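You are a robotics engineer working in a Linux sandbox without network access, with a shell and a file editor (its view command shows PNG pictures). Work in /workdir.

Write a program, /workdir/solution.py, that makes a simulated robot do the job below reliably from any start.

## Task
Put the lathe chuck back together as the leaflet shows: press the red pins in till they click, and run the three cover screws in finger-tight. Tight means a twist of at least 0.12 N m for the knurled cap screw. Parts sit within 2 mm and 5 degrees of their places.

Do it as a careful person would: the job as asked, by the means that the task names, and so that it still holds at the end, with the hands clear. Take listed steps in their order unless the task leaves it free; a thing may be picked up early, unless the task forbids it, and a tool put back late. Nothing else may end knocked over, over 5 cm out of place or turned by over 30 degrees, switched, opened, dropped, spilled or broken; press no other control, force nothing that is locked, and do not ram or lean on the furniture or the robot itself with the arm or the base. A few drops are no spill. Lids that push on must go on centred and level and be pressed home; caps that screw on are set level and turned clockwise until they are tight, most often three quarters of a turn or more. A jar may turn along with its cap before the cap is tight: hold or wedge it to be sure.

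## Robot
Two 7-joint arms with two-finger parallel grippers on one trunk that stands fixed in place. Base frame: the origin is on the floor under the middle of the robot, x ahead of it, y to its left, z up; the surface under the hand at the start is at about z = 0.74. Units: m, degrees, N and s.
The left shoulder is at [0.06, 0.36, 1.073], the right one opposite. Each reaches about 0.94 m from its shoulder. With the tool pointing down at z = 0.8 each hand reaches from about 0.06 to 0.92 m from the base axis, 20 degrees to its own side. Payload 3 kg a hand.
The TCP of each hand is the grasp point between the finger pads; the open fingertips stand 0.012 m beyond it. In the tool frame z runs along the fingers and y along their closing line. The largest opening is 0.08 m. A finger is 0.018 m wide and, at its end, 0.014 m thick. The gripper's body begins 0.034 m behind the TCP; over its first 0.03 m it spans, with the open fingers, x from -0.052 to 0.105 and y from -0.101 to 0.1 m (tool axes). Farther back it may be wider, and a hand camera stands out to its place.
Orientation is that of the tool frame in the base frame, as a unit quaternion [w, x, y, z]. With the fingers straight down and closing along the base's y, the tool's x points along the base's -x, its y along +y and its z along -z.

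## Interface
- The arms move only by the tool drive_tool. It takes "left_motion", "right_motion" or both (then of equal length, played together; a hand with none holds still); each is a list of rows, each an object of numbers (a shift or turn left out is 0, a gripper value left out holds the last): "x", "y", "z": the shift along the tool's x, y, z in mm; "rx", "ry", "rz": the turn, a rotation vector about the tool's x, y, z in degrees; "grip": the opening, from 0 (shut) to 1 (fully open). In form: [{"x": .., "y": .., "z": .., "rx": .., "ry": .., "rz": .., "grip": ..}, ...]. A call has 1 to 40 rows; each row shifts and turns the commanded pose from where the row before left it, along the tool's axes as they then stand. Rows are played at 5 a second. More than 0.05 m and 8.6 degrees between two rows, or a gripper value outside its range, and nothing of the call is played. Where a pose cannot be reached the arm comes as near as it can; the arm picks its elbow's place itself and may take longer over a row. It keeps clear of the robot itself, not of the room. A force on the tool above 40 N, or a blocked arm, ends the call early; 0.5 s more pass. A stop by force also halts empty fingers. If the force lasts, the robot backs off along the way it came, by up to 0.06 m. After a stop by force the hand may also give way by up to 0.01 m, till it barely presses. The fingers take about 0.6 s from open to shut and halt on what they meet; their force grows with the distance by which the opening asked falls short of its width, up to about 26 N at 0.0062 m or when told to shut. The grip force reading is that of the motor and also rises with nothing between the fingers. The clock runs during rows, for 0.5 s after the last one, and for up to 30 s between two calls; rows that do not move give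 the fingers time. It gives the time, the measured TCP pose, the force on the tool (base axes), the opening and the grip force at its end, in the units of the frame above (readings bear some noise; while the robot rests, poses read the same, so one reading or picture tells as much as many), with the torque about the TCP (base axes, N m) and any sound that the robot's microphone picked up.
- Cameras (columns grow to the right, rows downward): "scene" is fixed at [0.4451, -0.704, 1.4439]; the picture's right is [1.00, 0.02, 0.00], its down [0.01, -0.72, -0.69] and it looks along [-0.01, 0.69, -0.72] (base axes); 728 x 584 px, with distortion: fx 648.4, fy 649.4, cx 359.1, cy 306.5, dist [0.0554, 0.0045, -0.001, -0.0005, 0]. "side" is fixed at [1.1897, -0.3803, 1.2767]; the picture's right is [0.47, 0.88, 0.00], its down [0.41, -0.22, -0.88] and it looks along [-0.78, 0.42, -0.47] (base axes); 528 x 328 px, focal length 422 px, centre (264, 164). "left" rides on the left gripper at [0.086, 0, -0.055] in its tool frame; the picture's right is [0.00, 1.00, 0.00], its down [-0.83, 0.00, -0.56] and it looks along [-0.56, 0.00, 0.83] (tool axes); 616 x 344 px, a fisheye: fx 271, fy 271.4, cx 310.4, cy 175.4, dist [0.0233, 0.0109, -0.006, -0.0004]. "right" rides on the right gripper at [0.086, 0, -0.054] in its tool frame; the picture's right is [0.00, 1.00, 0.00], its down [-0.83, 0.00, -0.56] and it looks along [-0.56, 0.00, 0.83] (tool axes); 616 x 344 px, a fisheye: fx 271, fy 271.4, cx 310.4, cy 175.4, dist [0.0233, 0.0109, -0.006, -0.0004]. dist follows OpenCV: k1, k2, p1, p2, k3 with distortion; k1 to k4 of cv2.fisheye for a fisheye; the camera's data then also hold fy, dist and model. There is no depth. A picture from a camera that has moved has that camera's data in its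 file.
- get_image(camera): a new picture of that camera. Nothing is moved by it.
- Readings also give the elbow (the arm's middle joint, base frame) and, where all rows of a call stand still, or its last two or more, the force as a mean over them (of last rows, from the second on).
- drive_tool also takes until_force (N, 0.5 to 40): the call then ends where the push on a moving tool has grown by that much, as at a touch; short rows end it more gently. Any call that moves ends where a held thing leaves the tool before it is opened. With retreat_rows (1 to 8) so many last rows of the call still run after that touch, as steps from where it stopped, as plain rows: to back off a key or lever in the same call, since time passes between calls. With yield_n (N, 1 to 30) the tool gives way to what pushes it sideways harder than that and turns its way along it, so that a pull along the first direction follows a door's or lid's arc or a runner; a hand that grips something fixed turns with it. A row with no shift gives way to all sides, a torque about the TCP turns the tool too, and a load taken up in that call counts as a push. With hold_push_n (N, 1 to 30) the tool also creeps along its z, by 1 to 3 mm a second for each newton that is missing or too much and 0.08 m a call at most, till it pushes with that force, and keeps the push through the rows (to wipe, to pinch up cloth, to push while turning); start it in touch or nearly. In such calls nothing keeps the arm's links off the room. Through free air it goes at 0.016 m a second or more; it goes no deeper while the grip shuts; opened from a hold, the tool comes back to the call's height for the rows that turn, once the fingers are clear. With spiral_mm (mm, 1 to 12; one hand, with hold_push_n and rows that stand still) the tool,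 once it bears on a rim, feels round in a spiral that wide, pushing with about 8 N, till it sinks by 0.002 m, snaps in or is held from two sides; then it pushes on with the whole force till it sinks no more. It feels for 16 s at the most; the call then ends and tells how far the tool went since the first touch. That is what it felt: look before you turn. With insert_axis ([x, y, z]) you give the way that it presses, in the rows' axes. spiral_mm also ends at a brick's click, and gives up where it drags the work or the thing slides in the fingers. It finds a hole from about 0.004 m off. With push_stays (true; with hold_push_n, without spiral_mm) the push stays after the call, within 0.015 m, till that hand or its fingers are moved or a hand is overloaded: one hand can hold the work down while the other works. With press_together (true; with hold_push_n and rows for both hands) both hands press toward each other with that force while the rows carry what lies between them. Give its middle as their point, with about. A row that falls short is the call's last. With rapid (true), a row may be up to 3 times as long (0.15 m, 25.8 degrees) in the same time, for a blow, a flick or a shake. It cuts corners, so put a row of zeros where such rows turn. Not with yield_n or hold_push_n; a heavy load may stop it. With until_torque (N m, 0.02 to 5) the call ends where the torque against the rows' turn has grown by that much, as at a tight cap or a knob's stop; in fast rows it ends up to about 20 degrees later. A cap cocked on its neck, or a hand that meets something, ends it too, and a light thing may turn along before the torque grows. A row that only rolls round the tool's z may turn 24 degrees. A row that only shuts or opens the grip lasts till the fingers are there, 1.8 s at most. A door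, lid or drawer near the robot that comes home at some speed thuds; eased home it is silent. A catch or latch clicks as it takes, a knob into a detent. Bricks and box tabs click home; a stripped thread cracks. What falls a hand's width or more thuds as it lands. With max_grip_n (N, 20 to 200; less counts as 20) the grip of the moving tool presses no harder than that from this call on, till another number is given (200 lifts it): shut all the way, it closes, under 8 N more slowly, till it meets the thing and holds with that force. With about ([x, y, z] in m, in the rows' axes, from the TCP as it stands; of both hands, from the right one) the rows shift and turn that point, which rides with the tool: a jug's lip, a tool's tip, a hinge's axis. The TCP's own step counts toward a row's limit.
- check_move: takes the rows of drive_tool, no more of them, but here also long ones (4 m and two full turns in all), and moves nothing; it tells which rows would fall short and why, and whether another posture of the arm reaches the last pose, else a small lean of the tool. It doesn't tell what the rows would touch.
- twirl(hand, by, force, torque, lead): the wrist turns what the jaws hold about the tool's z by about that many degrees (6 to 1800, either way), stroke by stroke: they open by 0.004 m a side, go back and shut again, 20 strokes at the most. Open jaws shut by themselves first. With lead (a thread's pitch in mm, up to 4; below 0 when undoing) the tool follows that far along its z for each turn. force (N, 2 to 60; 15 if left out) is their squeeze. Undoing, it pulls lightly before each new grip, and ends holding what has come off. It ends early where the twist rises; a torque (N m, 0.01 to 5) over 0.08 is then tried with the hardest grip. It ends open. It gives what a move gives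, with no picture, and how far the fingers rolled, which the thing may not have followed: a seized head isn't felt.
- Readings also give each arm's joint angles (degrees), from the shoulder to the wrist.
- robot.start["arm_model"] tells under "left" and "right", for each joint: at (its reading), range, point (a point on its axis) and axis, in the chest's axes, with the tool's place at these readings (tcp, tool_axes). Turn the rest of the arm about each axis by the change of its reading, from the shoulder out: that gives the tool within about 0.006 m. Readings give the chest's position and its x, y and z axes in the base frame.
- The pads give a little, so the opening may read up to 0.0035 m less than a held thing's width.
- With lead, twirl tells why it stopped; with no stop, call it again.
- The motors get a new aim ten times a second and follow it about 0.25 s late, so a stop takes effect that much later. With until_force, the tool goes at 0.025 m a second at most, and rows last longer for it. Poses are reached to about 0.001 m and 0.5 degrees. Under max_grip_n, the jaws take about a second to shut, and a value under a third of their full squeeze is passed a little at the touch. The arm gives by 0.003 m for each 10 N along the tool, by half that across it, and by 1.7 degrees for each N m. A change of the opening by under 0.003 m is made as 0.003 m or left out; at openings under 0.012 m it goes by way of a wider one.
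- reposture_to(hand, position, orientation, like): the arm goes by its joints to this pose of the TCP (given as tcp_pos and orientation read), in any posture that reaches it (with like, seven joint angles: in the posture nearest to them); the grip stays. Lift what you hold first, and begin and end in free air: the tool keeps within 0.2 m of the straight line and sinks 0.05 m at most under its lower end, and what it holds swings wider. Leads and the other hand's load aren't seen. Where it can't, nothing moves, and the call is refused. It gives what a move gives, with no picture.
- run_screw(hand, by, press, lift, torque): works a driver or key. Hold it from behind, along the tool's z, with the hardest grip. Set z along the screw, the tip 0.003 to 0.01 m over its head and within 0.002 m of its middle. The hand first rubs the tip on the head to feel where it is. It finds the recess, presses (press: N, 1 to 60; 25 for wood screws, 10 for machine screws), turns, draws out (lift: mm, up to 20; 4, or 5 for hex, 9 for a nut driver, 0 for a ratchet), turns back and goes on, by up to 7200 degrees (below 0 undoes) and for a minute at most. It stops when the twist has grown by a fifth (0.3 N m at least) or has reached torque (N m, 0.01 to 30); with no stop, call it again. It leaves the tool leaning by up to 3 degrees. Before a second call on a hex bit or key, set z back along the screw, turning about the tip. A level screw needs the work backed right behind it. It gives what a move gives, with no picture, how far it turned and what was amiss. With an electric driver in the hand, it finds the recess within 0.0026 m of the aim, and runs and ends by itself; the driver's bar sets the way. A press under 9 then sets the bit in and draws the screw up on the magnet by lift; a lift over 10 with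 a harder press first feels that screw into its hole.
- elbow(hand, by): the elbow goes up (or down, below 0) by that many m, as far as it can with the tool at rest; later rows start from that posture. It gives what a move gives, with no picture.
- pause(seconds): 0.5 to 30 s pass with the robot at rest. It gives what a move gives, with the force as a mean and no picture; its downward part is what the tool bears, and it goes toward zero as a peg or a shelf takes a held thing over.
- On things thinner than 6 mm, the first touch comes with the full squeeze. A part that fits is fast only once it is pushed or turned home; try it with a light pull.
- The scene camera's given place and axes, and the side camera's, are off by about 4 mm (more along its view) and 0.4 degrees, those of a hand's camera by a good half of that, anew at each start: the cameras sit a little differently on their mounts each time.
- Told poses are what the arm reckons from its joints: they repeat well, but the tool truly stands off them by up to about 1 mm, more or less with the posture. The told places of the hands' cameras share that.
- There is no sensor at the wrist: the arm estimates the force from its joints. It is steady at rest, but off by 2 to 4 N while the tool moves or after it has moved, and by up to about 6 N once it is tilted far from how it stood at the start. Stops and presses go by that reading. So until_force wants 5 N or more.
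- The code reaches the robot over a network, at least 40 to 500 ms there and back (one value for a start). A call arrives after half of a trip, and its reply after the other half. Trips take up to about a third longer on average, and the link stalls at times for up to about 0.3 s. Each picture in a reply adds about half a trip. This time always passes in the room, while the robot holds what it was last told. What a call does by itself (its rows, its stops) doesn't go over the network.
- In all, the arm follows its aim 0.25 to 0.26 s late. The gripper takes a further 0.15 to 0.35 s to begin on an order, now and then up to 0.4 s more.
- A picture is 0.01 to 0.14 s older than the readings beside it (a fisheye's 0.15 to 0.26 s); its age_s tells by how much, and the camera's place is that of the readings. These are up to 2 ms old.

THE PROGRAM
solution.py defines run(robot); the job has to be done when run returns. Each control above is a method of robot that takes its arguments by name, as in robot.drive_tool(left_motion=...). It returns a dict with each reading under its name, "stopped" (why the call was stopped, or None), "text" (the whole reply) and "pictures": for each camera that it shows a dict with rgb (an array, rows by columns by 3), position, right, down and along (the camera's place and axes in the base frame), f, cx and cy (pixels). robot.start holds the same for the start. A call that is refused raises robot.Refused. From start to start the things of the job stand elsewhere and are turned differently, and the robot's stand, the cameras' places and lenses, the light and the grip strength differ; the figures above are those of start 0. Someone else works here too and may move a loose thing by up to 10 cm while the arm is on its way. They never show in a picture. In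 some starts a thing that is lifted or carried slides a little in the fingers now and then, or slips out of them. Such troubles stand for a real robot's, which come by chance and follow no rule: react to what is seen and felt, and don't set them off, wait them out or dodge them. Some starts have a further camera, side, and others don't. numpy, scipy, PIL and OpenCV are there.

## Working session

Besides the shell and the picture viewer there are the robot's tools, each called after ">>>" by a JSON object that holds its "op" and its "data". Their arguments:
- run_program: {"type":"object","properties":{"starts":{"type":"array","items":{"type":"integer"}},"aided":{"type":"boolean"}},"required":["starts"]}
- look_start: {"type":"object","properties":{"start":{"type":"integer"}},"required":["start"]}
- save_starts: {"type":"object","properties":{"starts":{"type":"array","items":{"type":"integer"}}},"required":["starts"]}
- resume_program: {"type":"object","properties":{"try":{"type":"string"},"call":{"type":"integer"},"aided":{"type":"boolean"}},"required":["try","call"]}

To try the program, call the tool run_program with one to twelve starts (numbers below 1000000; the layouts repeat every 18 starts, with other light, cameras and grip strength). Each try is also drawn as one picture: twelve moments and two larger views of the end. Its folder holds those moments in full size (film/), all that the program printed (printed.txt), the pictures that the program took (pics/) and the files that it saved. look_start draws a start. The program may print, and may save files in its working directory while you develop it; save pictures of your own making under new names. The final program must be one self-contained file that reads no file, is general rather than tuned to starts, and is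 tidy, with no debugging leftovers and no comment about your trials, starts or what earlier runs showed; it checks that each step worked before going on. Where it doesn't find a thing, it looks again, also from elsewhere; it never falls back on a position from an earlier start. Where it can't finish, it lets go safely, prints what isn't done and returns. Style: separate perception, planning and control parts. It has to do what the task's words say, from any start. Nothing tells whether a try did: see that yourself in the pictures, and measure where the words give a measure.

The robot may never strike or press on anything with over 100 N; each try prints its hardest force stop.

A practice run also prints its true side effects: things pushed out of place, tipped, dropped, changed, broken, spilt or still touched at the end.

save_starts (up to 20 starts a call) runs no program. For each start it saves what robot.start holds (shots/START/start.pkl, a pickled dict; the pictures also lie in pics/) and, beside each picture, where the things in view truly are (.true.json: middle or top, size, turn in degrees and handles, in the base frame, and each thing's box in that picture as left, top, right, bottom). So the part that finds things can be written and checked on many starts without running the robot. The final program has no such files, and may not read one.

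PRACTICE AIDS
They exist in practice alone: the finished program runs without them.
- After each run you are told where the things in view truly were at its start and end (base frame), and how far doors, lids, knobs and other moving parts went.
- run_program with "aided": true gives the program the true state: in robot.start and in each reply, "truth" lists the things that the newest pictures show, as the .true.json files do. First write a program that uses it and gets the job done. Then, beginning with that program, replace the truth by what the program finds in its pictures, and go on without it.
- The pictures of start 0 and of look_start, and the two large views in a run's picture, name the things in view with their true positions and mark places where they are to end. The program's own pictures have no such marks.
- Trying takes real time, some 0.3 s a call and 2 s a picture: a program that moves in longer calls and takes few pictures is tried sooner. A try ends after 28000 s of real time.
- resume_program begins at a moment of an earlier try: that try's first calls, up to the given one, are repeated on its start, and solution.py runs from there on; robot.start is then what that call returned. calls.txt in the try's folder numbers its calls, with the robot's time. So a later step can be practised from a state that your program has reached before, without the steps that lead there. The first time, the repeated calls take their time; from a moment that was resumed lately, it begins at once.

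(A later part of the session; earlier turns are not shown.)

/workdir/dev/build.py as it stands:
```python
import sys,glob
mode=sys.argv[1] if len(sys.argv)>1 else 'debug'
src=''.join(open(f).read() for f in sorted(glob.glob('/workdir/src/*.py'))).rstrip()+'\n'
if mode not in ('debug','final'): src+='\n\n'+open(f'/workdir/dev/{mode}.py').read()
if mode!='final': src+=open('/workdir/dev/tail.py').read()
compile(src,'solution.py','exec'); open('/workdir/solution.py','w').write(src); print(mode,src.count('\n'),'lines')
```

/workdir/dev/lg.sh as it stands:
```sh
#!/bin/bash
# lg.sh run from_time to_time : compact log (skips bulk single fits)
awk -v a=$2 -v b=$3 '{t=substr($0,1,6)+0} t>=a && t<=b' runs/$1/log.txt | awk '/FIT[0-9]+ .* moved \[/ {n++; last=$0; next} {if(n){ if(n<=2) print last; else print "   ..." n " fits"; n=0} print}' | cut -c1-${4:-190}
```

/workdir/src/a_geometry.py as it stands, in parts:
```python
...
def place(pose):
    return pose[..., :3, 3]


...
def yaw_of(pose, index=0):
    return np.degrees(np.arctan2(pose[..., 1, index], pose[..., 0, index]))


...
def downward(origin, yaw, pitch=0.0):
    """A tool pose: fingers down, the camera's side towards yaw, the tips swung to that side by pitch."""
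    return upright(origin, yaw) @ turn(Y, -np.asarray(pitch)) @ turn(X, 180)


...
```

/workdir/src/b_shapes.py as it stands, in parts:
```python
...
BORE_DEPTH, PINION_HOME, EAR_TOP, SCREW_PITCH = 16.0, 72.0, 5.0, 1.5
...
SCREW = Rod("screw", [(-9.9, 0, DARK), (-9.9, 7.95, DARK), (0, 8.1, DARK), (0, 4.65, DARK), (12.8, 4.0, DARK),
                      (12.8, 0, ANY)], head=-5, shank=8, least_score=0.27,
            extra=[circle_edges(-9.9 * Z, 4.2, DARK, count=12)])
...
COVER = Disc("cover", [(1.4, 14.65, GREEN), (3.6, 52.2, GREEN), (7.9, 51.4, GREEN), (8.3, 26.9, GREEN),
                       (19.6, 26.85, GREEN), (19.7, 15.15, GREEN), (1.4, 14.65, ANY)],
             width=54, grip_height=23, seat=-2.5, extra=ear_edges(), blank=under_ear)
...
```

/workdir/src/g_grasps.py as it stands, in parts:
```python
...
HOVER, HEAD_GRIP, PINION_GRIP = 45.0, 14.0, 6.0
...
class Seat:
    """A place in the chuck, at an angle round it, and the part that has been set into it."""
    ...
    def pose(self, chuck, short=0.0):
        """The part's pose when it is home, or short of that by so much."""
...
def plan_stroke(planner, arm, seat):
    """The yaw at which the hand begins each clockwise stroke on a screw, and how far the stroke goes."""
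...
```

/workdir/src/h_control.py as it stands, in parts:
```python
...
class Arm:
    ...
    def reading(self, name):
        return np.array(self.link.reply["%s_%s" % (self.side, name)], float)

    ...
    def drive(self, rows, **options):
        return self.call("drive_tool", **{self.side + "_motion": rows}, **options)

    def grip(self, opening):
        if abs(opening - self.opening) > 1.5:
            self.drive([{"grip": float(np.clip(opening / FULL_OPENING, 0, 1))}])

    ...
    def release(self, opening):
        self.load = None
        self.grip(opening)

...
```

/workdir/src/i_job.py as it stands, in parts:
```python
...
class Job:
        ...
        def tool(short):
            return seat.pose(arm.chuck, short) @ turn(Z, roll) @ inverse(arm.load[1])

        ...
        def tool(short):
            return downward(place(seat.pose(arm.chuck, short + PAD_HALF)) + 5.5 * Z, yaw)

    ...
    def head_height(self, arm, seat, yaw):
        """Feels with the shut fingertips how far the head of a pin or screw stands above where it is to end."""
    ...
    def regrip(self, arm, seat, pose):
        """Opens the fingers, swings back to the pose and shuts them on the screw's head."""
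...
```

```bash
cd /workdir && grep -n "NOTE height" runs/025_start1817/log.txt; dev/lg.sh 025_start1817 95 260 125 | grep -v FIT | sed -n 1,110p
```

```text
133: 167.0 NOTE height 7.78
204: 277.5 NOTE height -0.84
298: 357.9 NOTE height 7.37
371: 471.7 NOTE height -0.25
  95.6  #45 r J [ 600.7 -377.   810.5] F [-0.9  0.1  0. ] w 79.6 [  0  25  -2 129   2  26 -33]  
  99.2  #47 r J [ 595.2 -372.8  810.4] F [0.5 0.  1.1] w 79.6 [   1   24   -2  130    2   26 -123]  
 102.9  #49 r g [ 595.2 -372.7  810.4] F [ 0.6 -0.1  0.8] w 19.8 j7 -122  
 104.0  #50 r J [ 595.9 -382.4  798.1] F [-1.5 -0.6 -0.8] w 19.8 [   2   26   -4  129    5   25 -124]  
 106.7  #52 r m8 [ 596.3 -382.7  763. ] F [ 0.2 -0.9 -0.3] w 19.8 j7 -124 _force=10 
 108.6  #53 r m6 [ 595.7 -381.9  753.8] F [-1.  -0.2  0.3] w 19.8 j7 -123 _force=8 
 109.9  #54 r g [ 595.6 -381.9  752.9] F [ 0.  -1.  -0.1] w 6.8 j7 -123  
 111.6  #55 r m5 [ 595.7 -382.3  798.7] F [ 1.  -0.8 -1.3] w 6.8 j7 -123  
 114.2  #56 r J [ 425.  -229.9  850.4] F [ 1.3 -2.1  0.8] w 6.8 [   2    9    3  148   56   54 -152]  
 116.0  #57 l g [ 399.9  470.3 1050.4] F [0.1 0.9 0.2] w 24.4 j7 -12  
 119.2  #58 l J [ 400.  -163.5  913.2] F [ 0.8  1.  -0.3] w 24.4 [  24   27   29  135  -10  -21 -103]  
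 120.8  #59 l m5 [ 413.1 -195.1  879.4] F [ 0.3  1.8 -0.5] w 24.4 j7 -105  
   ...46 fits
 122.8  #61 l m2 [ 413.2 -200.2  874.3] F [ 1.1  0.6 -0.3] w 24.4 j7 -106  
 125.3  #62 l m9 [ 417.2 -209.4  863.9] F [ 0.8  0.8 -0.7] w 24.4 j7 -106 _force=8 
 126.6  #63 l g [ 417.2 -209.4  864. ] F [ 1.2  0.8 -0.4] w 15.2 j7 -106  
 127.9  #64 r g [ 425.1 -230.   850.2] F [ 2.1 -2.5 -0.2] w 21.8 j7 -151  
 129.7  #65 r m5 [ 436.8 -263.4  885.8] F [ 1.6 -3.5  0.1] w 21.8 j7 -148  
 132.1  #66 r m7 [ 436.2 -263.4 1015.3] F [ 0.2 -2.1  0.2] w 21.8 j7 -134  
 135.9  #67 r J [ 400.2 -470.2 1050.1] F [ 0.  -0.7 -1.8] w 21.8 [ -8 -33 -10 154  -6  60 -12]  
 142.1  #68 l J [411.2   0.  878.7] F [ 1.2 -0.3 -1.5] w 15.2 [ 28  12  18 137  -7  32  75]  
 143.2  #69 l m2 [409.9   0.6 853.6] F [-0.4  1.5 -0.2] w 15.2 j7 76  
   ...6 fits
 144.7  #71 l m2 [411.   -0.1 850. ] F [-0.5  1.3  0. ] w 15.2 j7 74  
 145.8  #72 l m2 [409.9   0.4 846.4] F [ 0.9  0.5 -0.3] w 15.2 j7 75  
 147.8  #73 l m6 [410.2   0.6 835.2] F [-1.4 -0.5  0.3] w 15.2 j7 76 _force=8 STOP6
 156.9  #74 l m30 [410.4   0.6 834. ] F [-1.5 -1.3 -2.7] w 15.2 j7 -136 torque=0.3 
 158.6  #75 l g [410.4   0.5 835. ] F [-0.9 -0.6 -0.1] w 23.1 j7 -136  
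 162.1  #76 l m17 [411.1   1.  845.7] F [-0.7 -0.1 -0.1] w 23.1 j7 -209  left hand out of reach, approached as far as the arm
 163.0  #77 l m4 [410.6   0.8 845.6] F [-0.8  0.   0. ] w 23.1 j7 -208  left hand out of reach, approached as far as the arm 
 163.9  #78 l m4 [410.6   0.8 845.5] F [-0.7 -0.1 -0.1] w 23.1 j7 -208  left hand out of reach, approached as far as the arm 
 165.2  #79 l g [410.6   0.8 845.6] F [-0.7 -0.2 -0.1] w 0.0 j7 -208  
 166.1  #80 l m9 [410.6   0.9 845.5] F [ 0.4  0.6 -0.6] w 0.0 j7 -208 _force=7 left hand out of reach, approached as far as t
 167.0  #81 l m6 [410.3   0.5 845.8] F [-0.6 -0.4 -1.2] w 0.0 j7 -208  left hand out of reach, approached as far as the arm c
 167.0 NOTE height 7.78
 168.3  #82 l g [410.3   0.5 845.8] F [-0.6 -0.5 -1.2] w 23.1 j7 -208  
 171.8  #83 l m14 [410.6   1.2 845.4] F [-1.  0.  0.] w 23.1 j7 117  
 173.0  #84 l m2 [410.8  -0.5 836. ] F [ 0.2  1.6 -0.4] w 23.1 j7 116  
 174.3  #85 l g [410.    0.3 835.9] F [-2.1  4.4  1.9] w 13.4 j7 116  
 177.0  #86 l m10 [410.    0.4 835.1] F [-2.   3.2  0.4] w 13.4 j7 -122  
 178.4  #87 l m3 [410.    0.4 835.1] F [-2.1  3.2  0.5] w 13.4 j7 -122  
 179.7  #88 l g [411.   -0.3 836.1] F [ 1.3  1.4 -0.5] w 23.5 j7 -122  
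 181.0  #89 l m3 [411.   -0.2 836.1] F [ 1.   1.5 -0.4] w 23.5 j7 -122  
 183.9  #90 l m11 [410.6  -0.3 835.5] F [ 0.   1.1 -1. ] w 23.5 j7 117  
 185.2  #91 l g [410.    0.2 835.4] F [-1.6  4.1 -0.3] w 13.4 j7 117  
 188.0  #92 l m10 [409.7   0.4 834.5] F [-3.7  3.   1. ] w 13.4 j7 -121  
 189.3  #93 l m3 [409.7   0.4 834.5] F [-3.7  3.5  0.3] w 13.4 j7 -121  
 190.6  #94 l g [410.7  -0.4 834.2] F [-0.4  0.9 -0.6] w 23.5 j7 -121  
 191.9  #95 l m3 [410.7  -0.3 834.3] F [-0.5  1.  -0.4] w 23.5 j7 -121  
 194.6  #96 l m10 [410.3  -0.7 834.1] F [0.1 1.  0. ] w 23.5 j7 117  
 195.8  #97 l m2 [410.7   0.3 834.2] F [0.  0.6 0.9] w 23.5 j7 117  
 197.1  #98 l g [410.6   0.5 834.2] F [-0.1  2.2  0.5] w 13.4 j7 117  
 199.9  #99 l m10 [409.4   0.7 833.4] F [-5.5 -1.5  0.8] w 13.4 j7 -122  
 201.2  #100 l m3 [409.4   0.7 833.4] F [-5.5 -2.1  0.8] w 13.4 j7 -122  
 203.0  #101 l g [409.5   0.8 833.3] F [-1.2 -1.   0.4] w 23.5 j7 -122  
 204.3  #102 l m3 [409.4   0.7 833.3] F [-1.  -1.   0.3] w 23.5 j7 -122  
 207.2  #103 l m11 [410.8   0.2 833.1] F [0.2 0.9 0.1] w 23.5 j7 118  
 208.4  #104 l m2 [410.8   0.4 833.1] F [0.2 1.1 0.2] w 23.5 j7 117  
 209.7  #105 l g [410.7   0.8 833.4] F [-1.4  3.   0.3] w 13.4 j7 117  
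 212.4  #106 l m10 [409.2   0.9 832.3] F [-3.4  0.1  1.1] w 13.4 j7 -122  
 213.7  #107 l m3 [409.2   0.9 832.3] F [-3.6  0.5  0.4] w 13.4 j7 -122  
 215.0  #108 l g [410.7   1.2 832.2] F [-0.2  0.4  1.1] w 23.5 j7 -122  
 216.4  #109 l m3 [410.6   1.2 832.2] F [-0.3  0.6  0.8] w 23.5 j7 -122  
 219.3  #110 l m11 [411.2   1.1 832.2] F [-1.2  0.3  0.5] w 23.5 j7 117  
 220.6  #111 l g [411.2   1.  832.1] F [-1.6  0.4  0.5] w 13.4 j7 117  
 223.3  #112 l m10 [409.    1.1 831. ] F [-5.4  2.1  0.4] w 13.4 j7 -121  
 224.7  #113 l m3 [409.    1.1 831. ] F [-5.4  2.7  0.4] w 13.4 j7 -121  
 226.4  #114 l g [409.    1.1 831. ] F [-0.1 -0.4 -0.1] w 23.5 j7 -122  
 227.8  #115 l m3 [409.    1.1 831. ] F [-0.3 -0.5  0.1] w 23.5 j7 -122  
 230.7  #116 l m11 [410.7   0.8 831.1] F [0.1 0.1 1.8] w 23.5 j7 118  
 231.8  #117 l m2 [410.5   0.2 831.2] F [ 0.2 -0.5  0.1] w 23.5 j7 117  
 233.1  #118 l g [410.4   0.6 831.2] F [-0.5  1.8 -0.1] w 13.4 j7 117  
 234.3  #119 l m2 [411.3  -0.  831.1] F [0.2 0.9 1.4] w 15.4 j7 69  
 235.6  #120 l m3 [411.3  -0.  831.1] F [ 0.4 -0.7  1.6] w 15.4 j7 69  
 236.9  #121 l g [410.7   0.5 831.4] F [ 0.  -0.3  1.2] w 23.3 j7 69  
 238.3  #122 l m3 [410.7   0.5 831.3] F [-0.2 -0.3  1. ] w 23.3 j7 69  
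 239.6  #123 l m3 [410.6   0.1 831.2] F [0.5 0.4 0.2] w 23.3 j7 117  
 240.9  #124 l g [411.    1.1 831.2] F [0.8 0.5 1.2] w 14.7 j7 117  
 242.0  #125 l m2 [410.6   0.4 831.5] F [ 0.1 -0.2  0.3] w 15.4 j7 69  
 243.3  #126 l m3 [410.6   0.4 831.5] F [-0.5 -0.8  0.3] w 15.4 j7 69  
 244.9  #127 l g [410.6   0.4 831.5] F [ 1.  -0.1  0.1] w 23.3 j7 69  
 246.2  #128 l m3 [410.6   0.4 831.5] F [ 1.   0.2 -0.1] w 23.3 j7 69  
 247.6  #129 l m3 [410.7   0.4 831.1] F [ 1.1  0.3 -1. ] w 23.3 j7 118  
 248.9  #130 l g [410.5   0.9 831. ] F [-0.7  2.8  0.7] w 14.7 j7 117  
 250.3  #131 l m3 [410.6   0.8 831. ] F [-0.3  0.   1.7] w 13.4 j7 105  
 251.6  #132 l m3 [410.6   0.8 831. ] F [-0.6 -0.2  1.6] w 13.4 j7 105  
 252.9  #133 l g [410.6   0.8 831. ] F [-0.1 -0.2  1.7] w 23.5 j7 105  
 254.2  #134 l m3 [410.6   0.8 831. ] F [-0.3  0.   1.6] w 23.5 j7 105  
 255.3  #135 l m1 [410.7   0.7 830.8] F [-0.2 -0.3  0.7] w 23.5 j7 117  
 256.7  #136 l g [410.6   0.7 830.7] F [-0.3 -0.3  1.1] w 14.7 j7 117  
 258.0  #137 l m3 [410.8   0.6 830.7] F [ 0.1  2.2 -0.5] w 13.4 j7 105  
 259.3  #138 l m3 [410.8   0.6 830.7] F [ 0.3  0.6 -0.6] w 13.4 j7 105  
```

```bash
cd /workdir && cat dev/e7.py | head -70; grep -v "^\(left\|right\|chest\)" runs/008_start0/printed.txt | cut -c1-400 | tail -40
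```

```text
def run(robot):
    st={'last':robot.start}; L=Arm(robot,'left',st); Rr=Arm(robot,'right',st)
    print(robot.start.keys())
    handover(Rr,L,[0.4872,-0.3535,0.748],40,0.010,0.008,0.013)
    Hh=C+hd(180)*0.06
    L.jump(Hh+Z*0.08,DOWN); L.go(Hh+Z*0.036,DOWN,fix=3); L.snap()
    L.go(Hh+Z*0.015,DOWN,step=0.002,until_force=6); L.rep('screw'); L.snap()
    L.drive([{}]*5,hold_push_n=8,spiral_mm=3); L.rep('spiral'); L.snap()
    for k in range(4):
        o=robot.twirl(hand='left',by=720,force=20,torque=0.2,lead=1.5); st['last']=o; L.cp,L.cR=L.p,L.R; L.rep('twirl'); print(o['text'].split('chest axes')[1], o['left_joint angles']); L.snap()
    L.go(L.p+Z*0.04,L.R); L.snap()
dict_keys(['stopped', 'text', 'time', 'left_tcp_pos', 'left_orientation', 'left_force', 'left_ft_torque', 'left_width', 'left_grip_force', 'left_joint angles', 'left_elbow', 'right_tcp_pos', 'right_orientation', 'right_force', 'right_ft_torque', 'right_width', 'right_grip_force', 'right_joint angles', 'right_elbow', "left joints allow a turn about the tool's z of", 'chest position', 'chest axes', 
jump right [  -4.    3.    5.  150.   -1.   27. -206.] 0.0616 got [-89.4, 68.8, 87.8, 143.1, -78.7, 72.1, -168.4] err [0.1 0.2 0.2] dt 5.1 None
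down [0.4943, -0.3478, 0.7533] F [-0.1, -0.7, 0.7] T [0.18, 0.11, 0.12] w 0.027 g 0.0 t 262.9 
shut [0.4943, -0.3479, 0.7534] F [0.0, -0.7, 0.6] T [0.19, 0.11, 0.12] w 0.007 g 26.0 t 264.2 
jump right [  14.    0.   10.  148.   79.   41. -133.] 0.0 got [5.9, 0.3, 18.2, 148.0, 78.8, 40.9, -133.0] err [-0.2  0.2  0.4] dt 6.8 None
holder [0.4494, -0.1109, 0.916] F [-0.1, -0.3, -1.0] T [0.15, 0.03, -0.03] w 0.0067 g 26.1 t 276.7 
jump left [ 23.   2.  19. 136.  76.  33. -23.] 0.0 got [26.2, 2.0, 15.3, 136.1, 76.4, 32.5, -23.0] err [-0.1 -0.1 -0.6] dt 3.0 None
recv [0.4502, -0.0905, 0.9297] F [-0.7, 3.6, -0.1] T [-0.57, -0.07, -0.02] w 0.0245 g 0.2 t 285.5 
err [-0.2    -0.1414 -0.0765]
recv shut [0.4503, -0.09, 0.9295] F [-0.2, 5.0, -0.5] T [-0.5, 0.05, -0.02] w 0.0147 g 25.6 t 287.6 
holder [0.4495, -0.1114, 0.9164] F [-1.0, -1.8, 1.4] T [0.14, -0.01, -0.28] w 0.0067 g 26.3 t 287.6 
after [0.4502, -0.0905, 0.9299] F [0.9, 3.8, -1.1] T [-0.62, 0.08, -0.15] w 0.015 g 26.1 t 289.0 
jump right [  3. -22.  -1. 153.  -1.  49.   2.] 0.0 got [2.4, -21.8, -1.0, 152.8, -0.6, 49.3, 1.8] err [-0.2 -0.6 -0.2] dt 4.7 None
jump left [ 19.   6.  13. 142.  -3.  32.  35.] 0.0 got [21.7, 6.2, 11.1, 142.1, -2.1, 31.6, 34.2] err [-0.5 -0.2 -0.4] dt 2.9 None
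screw [0.4601, 0.1004, 0.8352] F [-1.0, 2.6, 2.7] T [-0.47, -0.09, -0.17] w 0.0147 g 26.1 t 304.4 ['stopped in row 7 (left hand): the force on the tool changed by as much as was asked; the commanded pose now li']
spiral [0.46, 0.1004, 0.8351] F [-1.3, 3.6, 1.9] T [-0.48, -0.11, -0.18] w 0.0147 g 26.0 t 311.1 ['the left tool went since the first touch: [0.0, 0.0, -0.0001]', 'stopped in row 5 (left hand): it sank and bears again, or is held from two sides; the commanded pose is now th']
twirl [0.4602, 0.1004, 0.8312] F [-1.7, 2.4, -1.1] T [-0.39, -0.28, -0.08] w 0.025 g 0.0 t 351.9 ['fingers rolled: 720.0', 'strokes: 5']
: [[1.0, 0.0, 0.0], [0.0, 1.0, 0.0], [0.0, 0.0, 1.0]]
fingers rolled: 720.0
strokes: 5 [-12.6, 20.5, 41.4, 140.6, -30.0, 26.6, -126.4]
twirl [0.4592, 0.1003, 0.8288] F [0.5, 3.0, -1.3] T [-0.5, -0.04, -0.15] w 0.025 g 0.0 t 401.4 ['fingers rolled: 720.0', 'strokes: 5']
: [[1.0, 0.0, 0.0], [0.0, 1.0, 0.0], [0.0, 0.0, 1.0]]
fingers rolled: 720.0
strokes: 5 [-13.7, 21.4, 42.3, 140.4, -31.7, 26.9, -125.9]
twirl [0.4603, 0.1014, 0.8329] F [-0.4, 0.5, -0.8] T [-0.13, -0.04, -0.12] w 0.025 g 0.0 t 466.4 ['fingers rolled: 501.0', 'strokes: 8']
: [[1.0, 0.0, 0.0], [0.0, 1.0, 0.0], [0.0, 0.0, 1.0]]
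fingers rolled: 501.0
strokes: 8 [-49.5, 67.4, 78.8, 135.2, -80.7, 65.4, -209.9]
twirl [0.4603, 0.1015, 0.8329] F [-0.4, 0.7, -0.8] T [-0.13, 0.03, -0.15] w 0.015 g 17.6 t 494.9 ['fingers rolled: 2.0', 'strokes: 5', 'stopped: the arm has no room for the strokes']
: [[1.0, 0.0, 0.0], [0.0, 1.0, 0.0], [0.0, 0.0, 1.0]]
fingers rolled: 2.0
strokes: 5
stopped: the arm has no room for the strokes [-49.7, 68.3, 79.1, 135.2, -81.3, 66.2, -209.9]
```

```bash
cd /workdir && cat > dev/x_tq.py <<'E'
def run(robot):
    job=Job(robot); job.seats=[Seat(COVER,60),Seat(SCREW,60),Seat(SCREW,180)]
    def truth(arm,seat):
        r=robot.get_image(camera=arm.side); p=place(seat.pose(arm.chuck))/1000
        t=[t for t in (r['truth']['things'] if isinstance(r['truth'],dict) else r['truth']) if 'screw' in t['name'] and np.hypot(t['centre'][0]-p[0],t['centre'][1]-p[1])<0.01]
        return (t[0]['yaw'],t[0]['foot_top_z'],t[0]['centre'][2]) if t else None
    def probe(arm,seat):
        yaw,stroke=plan_stroke(job.planner,arm,seat)
        out=job.head_height(arm,seat,yaw_of(arm.tool)); tot=stroke; print(arm.side,'felt',round(out,2),'stroke',stroke)
        arm.grip(23); print(truth(arm,seat))
        tz=lambda: arm.reading('ft_torque')[2]
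        for i in range(16):
            job.regrip(arm,seat,downward(place(seat.pose(arm.chuck,max(out-1.5,-0.8)))+HEAD_GRIP*Z,yaw))
            w=arm.opening; t0=tz()
            step,n=(24,stroke//24) if tot+stroke<1230 else (6,10) if i<11 else (2,6)
            st=arm.drive([{'rz':step,'z':step*SCREW_PITCH/360}]*n)
            turned=(yaw+10-yaw_of(arm.tool))%360-10; tot+=turned; g=arm.reading('grip_force')
            t1=tz(); arm.release(seat.release_opening); t3=tz()
            out-=turned*SCREW_PITCH/360
            print('%4d +%d w%.1f g%.0f z%.1f twist %.2f'%(tot,turned,w,g,arm.tool[2,3],t1-t3),truth(arm,seat),st or '',[l for l in arm.link.reply['text'].splitlines() if 'heard' in l] or '')
        print('felt',round(job.head_height(arm,seat,yaw_of(arm.tool)),2))
    job.run_screw_in=probe
    job.run()
E
python dev/build.py x_tq
```

```text
x_tq 2032 lines
```

>>> {"op": "run_program", "data": {"starts": [1817,1811], "aided": true}}

```text
start 1817: the program ran to its end; ended at 576 s after 338 calls; force stops 0; side effects: none; picture: runs/026_start1817/film.png
truly, at the start (base frame, m): scroll gear middle [0.475, 0.179, 0.752], turned 161.0 degrees; thrust ring middle [0.343, 0.122, 0.744], turned 105.0 degrees; back cover middle [0.489, 0.4, 0.75], turned -12.0 degrees; pinion middle [0.487, -0.141, 0.761], turned -98.0 degrees; pinion middle [0.478, -0.205, 0.761], turned -98.0 degrees; pinion middle [0.469, -0.27, 0.761], turned -98.0 degrees; retaining pin middle [0.488, -0.366, 0.746], turned -54.0 degrees; knurled cap screw middle [0.337, -0.004, 0.748], turned -72.0 degrees; retaining pin middle [0.385, -0.169, 0.746], turned -177.0 degrees; knurled cap screw middle [0.424, -0.469, 0.748], turned -165.0 degrees; retaining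 pin middle [0.308, -0.256, 0.746], turned -99.0 degrees; knurled cap screw middle [0.535, -0.375, 0.748], turned -58.0 degrees; leaflet middle [0.756, -0.036, 0.873], turned -97.0 degrees; parts block middle [0.521, -0.211, 0.749], turned -98.0 degrees
truly, at the end (base frame, m): scroll gear middle [0.475, 0.179, 0.752], turned 161.0 degrees; thrust ring middle [0.343, 0.122, 0.744], turned 105.0 degrees; back cover middle [0.474, 0.007, 0.817], turned 150.0 degrees; pinion middle [0.487, -0.141, 0.761], turned -98.0 degrees; pinion middle [0.478, -0.205, 0.761], turned -98.0 degrees; pinion middle [0.469, -0.27, 0.761], turned -98.0 degrees; retaining pin middle [0.488, -0.366, 0.746], turned -54.0 degrees; knurled cap screw middle [0.5, 0.052, 0.813], turned -44.0 degrees; retaining pin middle [0.385, -0.169, 0.746], turned -177.0 degrees; knurled cap screw middle [0.424, -0.469, 0.748], turned -165.0 degrees; retaining pin middle [0.308, -0.256, 0.746], turned -99.0 degrees; knurled cap screw middle [0.41, 0.0, 0.813], turned 110.0 degrees; parts block middle [0.521, -0.211, 0.749], turned -98.0 degrees
left felt 4.69 stroke 240
(78.0, [0.807, 0.83], 0.818)
 480 +240 w15.2 g27 z831.6 twist 0.01 (-163.0, [0.806, 0.829], 0.817)  
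 720 +240 w15.2 g26 z830.5 twist 0.01 (-43.0, [0.805, 0.828], 0.816)  
 961 +240 w15.2 g27 z829.4 twist -0.01 (76.0, [0.804, 0.827], 0.815)  
1202 +240 w15.0 g27 z828.9 twist -0.22 (-164.0, [0.803, 0.826], 0.814)  
1262 +60 w15.0 g27 z828.5 twist -0.03 (136.0, [0.803, 0.826], 0.814)  
1322 +60 w15.0 g28 z828.2 twist -0.01 (76.0, [0.802, 0.825], 0.814)  
1382 +60 w15.0 g27 z828.1 twist -0.02 (16.0, [0.802, 0.825], 0.814)  
1442 +59 w15.0 g27 z828.1 twist 0.13 (-40.0, [0.802, 0.825], 0.814)  
1501 +59 w15.2 g27 z828.6 twist 0.06 (-41.0, [0.802, 0.825], 0.814)  
1561 +59 w15.2 g27 z828.7 twist 0.06 (-42.0, [0.802, 0.825], 0.813)  
1621 +59 w15.2 g27 z828.6 twist 0.08 (-42.0, [0.802, 0.825], 0.813)  
1632 +11 w15.2 g27 z828.7 twist 0.13 (-43.0, [0.802, 0.825], 0.813)  
1644 +11 w15.2 g27 z828.7 twist 0.19 (-43.0, [0.802, 0.825], 0.813)  
1655 +11 w15.0 g27 z828.6 twist 0.21 (-43.0, [0.802, 0.825], 0.813)  
1667 +12 w15.0 g27 z829.5 twist 0.13 (-44.0, [0.802, 0.825], 0.813)  
1679 +11 w15.0 g27 z829.4 twist 0.22 (-44.0, [0.802, 0.825], 0.813)  
felt 0.02
left felt 4.75 stroke 240
(-124.0, [0.807, 0.83], 0.818)
 480 +240 w14.7 g27 z831.6 twist -0.01 (-4.0, [0.806, 0.829], 0.817)  
 720 +239 w14.7 g27 z830.6 twist -0.01 (116.0, [0.805, 0.828], 0.816)  
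 960 +240 w14.7 g27 z829.7 twist 0.04 (-124.0, [0.804, 0.827], 0.815)  
1200 +239 w14.7 g27 z829.0 twist -0.04 (-3.0, [0.803, 0.826], 0.814)  
1261 +60 w14.7 g27 z829.0 twist -0.02 (-63.0, [0.803, 0.826], 0.814)  
1320 +59 w14.7 g27 z828.8 twist -0.13 (-123.0, [0.802, 0.825], 0.814)  
1380 +60 w14.7 g27 z828.6 twist 0.12 (177.0, [0.802, 0.825], 0.814)  
1440 +59 w14.7 g27 z829.1 twist 0.04 (117.0, [0.802, 0.825], 0.813)  
1500 +59 w14.7 g27 z829.0 twist 0.09 (112.0, [0.802, 0.825], 0.813)  
1560 +60 w14.7 g27 z829.0 twist 0.06 (112.0, [0.802, 0.825], 0.813)  
1620 +59 w14.7 g27 z828.6 twist 0.14 (111.0, [0.802, 0.825], 0.813)  
1632 +12 w14.7 g27 z829.0 twist 0.12 (111.0, [0.802, 0.825], 0.813)  
1644 +11 w14.7 g27 z828.8 twist 0.15 (111.0, [0.802, 0.825], 0.813)  
1656 +11 w14.7 g27 z828.7 twist 0.10 (111.0, [0.802, 0.825], 0.813)  
1668 +11 w14.7 g27 z828.7 twist 0.10 (111.0, [0.802, 0.825], 0.813)  
1679 +11 w14.7 g27 z828.6 twist 0.16 (110.0, [0.802, 0.825], 0.813)  
felt -0.15
The chuck is together: the pins are pressed home and the screws are tight.
cpu 35 calls 304 pics 27

start 1811: the program ran to its end; ended at 528 s after 339 calls; force stops 0; side effects: none; picture: runs/026_start1811/film.png
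truly, at the start (base frame, m): scroll gear middle [0.439, 0.219, 0.752], turned 175.0 degrees; thrust ring middle [0.611, 0.138, 0.744], turned 11.0 degrees; back cover middle [0.546, 0.434, 0.75], turned 170.0 degrees; pinion middle [0.446, -0.172, 0.761], turned -90.0 degrees; pinion middle [0.446, -0.237, 0.761], turned -90.0 degrees; pinion middle [0.445, -0.302, 0.761], turned -90.0 degrees; retaining pin middle [0.64, -0.131, 0.746], turned -104.0 degrees; knurled cap screw middle [0.37, -0.067, 0.748], turned 21.0 degrees; retaining pin middle [0.474, -0.343, 0.756], turned -129.0 degrees; knurled cap screw middle [0.681, -0.199, 0.748], turned -174.0 degrees; retaining pin middle [0.339, -0.18, 0.746], turned 157.0 degrees; knurled cap screw middle [0.504, -0.421, 0.748], turned -177.0 degrees; parts block middle [0.489, -0.237, 0.749], turned -90.0 degrees; leaflet middle [0.782, 0.117, 0.873], turned -97.0 degrees; cutting fluid bottle middle [1.035, -0.26, 0.961], turned 90.0 degrees
truly, at the end (base frame, m): scroll gear middle [0.439, 0.219, 0.752], turned 175.0 degrees; thrust ring middle [0.611, 0.138, 0.744], turned 11.0 degrees; back cover middle [0.474, 0.043, 0.817], turned 30.0 degrees; pinion middle [0.446, -0.172, 0.761], turned -90.0 degrees; pinion middle [0.446, -0.237, 0.761], turned -90.0 degrees; pinion middle [0.445, -0.302, 0.761], turned -90.0 degrees; retaining pin middle [0.64, -0.131, 0.746], turned -104.0 degrees; knurled cap screw middle [0.41, 0.05, 0.813], turned -58.0 degrees; retaining pin middle [0.474, -0.343, 0.756], turned -129.0 degrees; knurled cap screw middle [0.5, -0.002, 0.813], turned -74.0 degrees; retaining pin middle [0.339, -0.18, 0.746], turned 157.0 degrees; knurled cap screw middle [0.504, -0.421, 0.748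], turned -177.0 degrees; parts block middle [0.489, -0.237, 0.749], turned -90.0 degrees
left felt 5.07 stroke 240
(66.0, [0.807, 0.83], 0.818)
 480 +240 w15.0 g39 z831.9 twist -0.03 (-175.0, [0.806, 0.829], 0.817)  
 720 +240 w15.0 g39 z830.9 twist 0.06 (-56.0, [0.805, 0.828], 0.816)  
 961 +240 w15.0 g39 z830.2 twist -0.02 (64.0, [0.804, 0.827], 0.815)  
1201 +240 w14.7 g39 z829.3 twist 0.03 (-177.0, [0.803, 0.826], 0.814)  
1261 +59 w14.7 g39 z828.4 twist -0.07 (123.0, [0.803, 0.826], 0.814)  
1322 +60 w14.7 g39 z827.8 twist -0.02 (63.0, [0.802, 0.825], 0.814)  
1381 +59 w14.7 g39 z827.4 twist 0.00 (3.0, [0.802, 0.825], 0.814)  
1441 +59 w14.7 g39 z828.3 twist 0.21 (-53.0, [0.802, 0.825], 0.813)  
1501 +60 w15.0 g39 z828.8 twist 0.16 (-55.0, [0.802, 0.825], 0.813)  
1561 +60 w15.0 g39 z828.4 twist 0.11 (-55.0, [0.802, 0.825], 0.813)  
1621 +59 w15.0 g38 z829.0 twist 0.16 (-56.0, [0.802, 0.825], 0.813)  
1633 +11 w15.0 g39 z828.6 twist 0.20 (-56.0, [0.802, 0.825], 0.813)  
1644 +11 w14.7 g38 z828.5 twist 0.20 (-57.0, [0.802, 0.825], 0.813)  
1656 +11 w14.7 g40 z828.3 twist 0.27 (-57.0, [0.802, 0.825], 0.813)  
1668 +11 w14.7 g39 z829.2 twist 0.19 (-58.0, [0.802, 0.825], 0.813)  
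1679 +11 w14.7 g40 z828.9 twist 0.23 (-58.0, [0.802, 0.825], 0.813)  
felt -0.02
left felt 5.18 stroke 240
(54.0, [0.807, 0.83], 0.818)
 480 +240 w14.4 g39 z831.5 twist -0.04 (173.0, [0.806, 0.829], 0.817)  
 721 +240 w14.7 g39 z831.1 twist 0.08 (-67.0, [0.805, 0.828], 0.816)  
 961 +240 w14.4 g39 z830.0 twist -0.03 (52.0, [0.804, 0.827], 0.815)  
1201 +240 w14.7 g38 z828.9 twist -0.04 (172.0, [0.803, 0.826], 0.814)  
1261 +59 w14.7 g39 z828.7 twist -0.04 (112.0, [0.803, 0.826], 0.814)  
1321 +60 w14.7 g39 z828.5 twist 0.07 (52.0, [0.802, 0.825], 0.814)  
1382 +60 w14.7 g39 z827.7 twist 0.01 (-8.0, [0.802, 0.825], 0.814)  
1442 +59 w14.7 g39 z828.4 twist 0.17 (-67.0, [0.802, 0.825], 0.813)  
1502 +60 w14.4 g38 z828.0 twist 0.10 (-72.0, [0.802, 0.825], 0.813)  
1561 +59 w14.7 g39 z828.4 twist 0.22 (-72.0, [0.802, 0.825], 0.813)  
1622 +60 w14.7 g39 z827.3 twist 0.03 (-73.0, [0.802, 0.825], 0.813)  
1633 +11 w14.7 g39 z828.1 twist 0.12 (-73.0, [0.802, 0.825], 0.813)  
1645 +11 w14.7 g39 z828.1 twist 0.09 (-73.0, [0.802, 0.825], 0.813)  
1657 +11 w14.7 g39 z828.2 twist 0.12 (-73.0, [0.802, 0.825], 0.813)  
1668 +11 w14.7 g40 z828.0 twist 0.12 (-73.0, [0.802, 0.825], 0.813)  
1680 +11 w14.7 g39 z828.3 twist 0.11 (-74.0, [0.802, 0.825], 0.813)  
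felt -0.13
The chuck is together: the pins are pressed home and the screws are tight.
cpu 40 calls 305 pics 27
```

```bash
cd /workdir && cat > dev/x_tq.py <<'E'
def run(robot):
    job=Job(robot); job.seats=[Seat(COVER,60),Seat(SCREW,60),Seat(SCREW,180)]
    def probe(arm,seat):
        yaw,stroke=plan_stroke(job.planner,arm,seat)
        out=job.head_height(arm,seat,yaw_of(arm.tool)); print(arm.side,'felt',round(out,2),'stroke',stroke)
        tz=lambda: arm.reading('ft_torque')[2]
        def go(steps,**k):
            job.regrip(arm,seat,downward(place(seat.pose(arm.chuck,max(out-1.5,-0.8)))+HEAD_GRIP*Z,yaw))
            st=arm.drive([{'rz':s} for s in steps],**k); t1=tz(); turned=(yaw+10-yaw_of(arm.tool))%360-10
            arm.release(seat.release_opening); return t1-tz(),st,turned
        kinds={'2x6':[2]*6,'taper':[4,4,3,2,1,1,.5,.5,.3,.3],'0.5':[3,3]+[.5]*8,'1':[3,3]+[1]*6}
        for state in ('free','seated'):
            for n,steps in kinds.items():
                r=[go(steps) for i in range(5)]; out-=sum(x[2] for x in r)*1.5/360*(state=='free')
                print(state,n,np.round([x[0] for x in r],2))
            if state=='free':
                for i in range(4): go([24]*10); out-=1
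                out=0
        for tq in (0.2,0.25,0.3,0.4):
            r=[go([6]*8,until_torque=tq) for i in range(4)]
            print('until',tq,[(int(x[2]),'S' if x[1] else '-',round(float(x[0]),2)) for x in r])
        print('felt',round(job.head_height(arm,seat,yaw_of(arm.tool)),2))
    job.run_screw_in=probe
    job.run()
E
python dev/build.py x_tq
```

```text
x_tq 2033 lines
```

>>> {"op": "run_program", "data": {"starts": [1817,1800], "aided": true}}

```text
start 1817: the program ran to its end; ended at 1189 s after 701 calls; force stops 0; side effects: none; picture: runs/027_start1817/film.png
truly, at the start (base frame, m): scroll gear middle [0.475, 0.179, 0.752], turned 161.0 degrees; thrust ring middle [0.343, 0.122, 0.744], turned 105.0 degrees; back cover middle [0.489, 0.4, 0.75], turned -12.0 degrees; pinion middle [0.487, -0.141, 0.761], turned -98.0 degrees; pinion middle [0.478, -0.205, 0.761], turned -98.0 degrees; pinion middle [0.469, -0.27, 0.761], turned -98.0 degrees; retaining pin middle [0.488, -0.366, 0.746], turned -54.0 degrees; knurled cap screw middle [0.337, -0.004, 0.748], turned -72.0 degrees; retaining pin middle [0.385, -0.169, 0.746], turned -177.0 degrees; knurled cap screw middle [0.424, -0.469, 0.748], turned -165.0 degrees; retaining pin middle [0.308, -0.256, 0.746], turned -99.0 degrees; knurled cap screw middle [0.535, -0.375, 0.748], turned -58.0 degrees; leaflet middle [0.756, -0.036, 0.873], turned -97.0 degrees; parts block middle [0.521, -0.211, 0.749], turned -98.0 degrees
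truly, at the end (base frame, m): scroll gear middle [0.475, 0.179, 0.752], turned 161.0 degrees; thrust ring middle [0.343, 0.122, 0.744], turned 105.0 degrees; back cover middle [0.474, 0.007, 0.817], turned 150.0 degrees; pinion middle [0.487, -0.141, 0.761], turned -98.0 degrees; pinion middle [0.478, -0.205, 0.761], turned -98.0 degrees; pinion middle [0.469, -0.27, 0.761], turned -98.0 degrees; retaining pin middle [0.488, -0.366, 0.746], turned -54.0 degrees; knurled cap screw middle [0.41, 0.0, 0.813], turned 95.0 degrees; retaining pin middle [0.385, -0.169, 0.746], turned -177.0 degrees; knurled cap screw middle [0.424, -0.469, 0.748], turned -165.0 degrees; retaining pin middle [0.308, -0.256, 0.746], turned -99.0 degrees; knurled cap screw middle [0.5, -0.052, 0.813], turned -75.0 degrees; parts block middle [0.521, -0.211, 0.749], turned -98.0 degrees
Setback with the screw: it has been moved.
left felt 4.46 stroke 240
free 2x6 [-0.01 -0.08 -0.01  0.03 -0.01]
free taper [ 0.01  0.01  0.    0.01 -0.11]
free 0.5 [ 0.08  0.01  0.02 -0.01 -0.01]
free 1 [ 0.    0.01 -0.04 -0.04 -0.01]
seated 2x6 [0.14 0.07 0.05 0.07 0.24]
seated taper [0.03 0.07 0.12 0.08 0.2 ]
seated 0.5 [0.14 0.16 0.12 0.13 0.11]
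seated 1 [0.08 0.15 0.11 0.09 0.07]
until 0.2 [(28, 'S', -0.01), (22, 'S', -0.1), (48, '-', 0.05), (26, 'S', -0.08)]
until 0.25 [(47, '-', 0.02), (13, 'S', -0.04), (25, 'S', -0.07), (26, 'S', -0.02)]
until 0.3 [(48, '-', 0.04), (27, 'S', -0.05), (30, 'S', -0.06), (47, '-', 0.04)]
until 0.4 [(47, '-', 0.15), (48, '-', 0.26), (47, '-', 0.13), (48, '-', -0.06)]
felt -0.13
left felt 4.55 stroke 240
free 2x6 [ 0.01  0.02 -0.02  0.01  0.  ]
free taper [ 0.    0.03 -0.01  0.    0.07]
free 0.5 [ 0.01 -0.02  0.   -0.01  0.01]
free 1 [-0.03 -0.06  0.03  0.   -0.01]
seated 2x6 [ 0.23  0.1   0.09 -0.05  0.25]
seated taper [0.15 0.1  0.12 0.14 0.17]
seated 0.5 [0.05 0.12 0.03 0.09 0.11]
seated 1 [0.13 0.06 0.14 0.21 0.13]
until 0.2 [(20, 'S', -0.03), (16, 'S', -0.04), (25, 'S', -0.02), (2, 'S', -0.05)]
until 0.25 [(26, 'S', -0.01), (15, 'S', 0.02), (19, 'S', 0.01), (48, '-', 0.05)]
until 0.3 [(29, 'S', -0.05), (8, 'S', -0.08), (22, 'S', -0.09), (48, '-', 0.01)]
until 0.4 [(21, 'S', -0.01), (21, 'S', 0.04), (48, '-', 0.05), (48, '-', -0.04)]
felt -0.06
The chuck is together: the pins are pressed home and the screws are tight.
cpu 47 calls 701 pics 34

start 1800: the program ran to its end; ended at 1223 s after 709 calls; force stops 0; side effects: none; picture: runs/027_start1800/film.png
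truly, at the start (base frame, m): scroll gear middle [0.61, 0.278, 0.752], turned 50.0 degrees; thrust ring middle [0.364, 0.267, 0.744], turned 50.0 degrees; back cover middle [0.561, 0.497, 0.75], turned -104.0 degrees; pinion middle [0.37, -0.135, 0.761], turned -77.0 degrees; pinion middle [0.384, -0.198, 0.761], turned -77.0 degrees; pinion middle [0.399, -0.262, 0.761], turned -77.0 degrees; retaining pin middle [0.571, -0.294, 0.746], turned -95.0 degrees; knurled cap screw middle [0.669, 0.165, 0.748], turned 59.0 degrees; retaining pin middle [0.684, -0.002, 0.746], turned -132.0 degrees; knurled cap screw middle [0.357, -0.034, 0.748], turned 94.0 degrees; retaining pin middle [0.64, -0.073, 0.746], turned -151.0 degrees; knurled cap screw middle [0.487, -0.353, 0.748], turned 40.0 degrees; parts block middle [0.427, -0.189, 0.749], turned -77.0 degrees; leaflet middle [0.845, 0.052, 0.873], turned -80.0 degrees
truly, at the end (base frame, m): scroll gear middle [0.61, 0.278, 0.752], turned 50.0 degrees; thrust ring middle [0.364, 0.267, 0.744], turned 50.0 degrees; back cover middle [0.512, 0.1, 0.817], turned -90.0 degrees; pinion middle [0.37, -0.135, 0.761], turned -77.0 degrees; pinion middle [0.384, -0.198, 0.761], turned -77.0 degrees; pinion middle [0.399, -0.262, 0.761], turned -77.0 degrees; retaining pin middle [0.571, -0.294, 0.746], turned -95.0 degrees; knurled cap screw middle [0.46, 0.1, 0.813], turned 142.0 degrees; retaining pin middle [0.684, -0.002, 0.746], turned -132.0 degrees; knurled cap screw middle [0.357, -0.034, 0.748], turned 94.0 degrees; retaining pin middle [0.64, -0.073, 0.746], turned -151.0 degrees; knurled cap screw middle [0.55, 0.048, 0.813], turned -54.0 degrees; parts block middle [0.427, -0.189, 0.749], turned -77.0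 degrees
right felt 4.61 stroke 240
free 2x6 [ 0.    0.01 -0.02 -0.03  0.07]
free taper [ 0.    0.07  0.01  0.03 -0.02]
free 0.5 [0.01 0.01 0.01 0.02 0.01]
free 1 [ 0.01  0.    0.    0.   -0.01]
seated 2x6 [0.14 0.13 0.18 0.03 0.19]
seated taper [0.08 0.17 0.15 0.2  0.06]
seated 0.5 [0.15 0.18 0.23 0.13 0.19]
seated 1 [0.15 0.19 0.17 0.16 0.22]
until 0.2 [(5, 'S', -0.06), (47, '-', 0.02), (14, 'S', -0.03), (9, 'S', -0.07)]
until 0.25 [(10, 'S', -0.02), (48, '-', 0.05), (43, 'S', -0.09), (8, 'S', 0.0)]
until 0.3 [(47, '-', 0.0), (47, '-', -0.01), (47, '-', 0.09), (47, '-', 0.08)]
until 0.4 [(47, '-', 0.05), (48, '-', 0.09), (47, '-', 0.1), (48, '-', 0.07)]
felt 0.19
left felt 4.73 stroke 240
free 2x6 [ 0.01  0.01  0.02 -0.01  0.01]
free taper [ 0.02  0.01 -0.01 -0.04 -0.01]
free 0.5 [0.02 0.02 0.01 0.02 0.02]
free 1 [0.01 0.02 0.01 0.   0.01]
seated 2x6 [0.16 0.14 0.1  0.19 0.13]
seated taper [0.1  0.15 0.09 0.13 0.14]
seated 0.5 [0.18 0.12 0.18 0.19 0.16]
seated 1 [0.14 0.19 0.13 0.2  0.15]
until 0.2 [(12, 'S', -0.01), (18, 'S', -0.02), (8, 'S', -0.02), (5, 'S', 0.0)]
until 0.25 [(7, 'S', -0.05), (6, 'S', 0.0), (47, '-', 0.1), (15, 'S', 0.03)]
until 0.3 [(48, '-', 0.1), (48, '-', 0.1), (48, '-', -0.04), (48, '-', 0.09)]
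until 0.4 [(48, '-', 0.06), (48, '-', -0.08), (48, '-', -0.01), (47, '-', -0.01)]
felt 0.22
The chuck is together: the pins are pressed home and the screws are tight.
cpu 43 calls 709 pics 33
```

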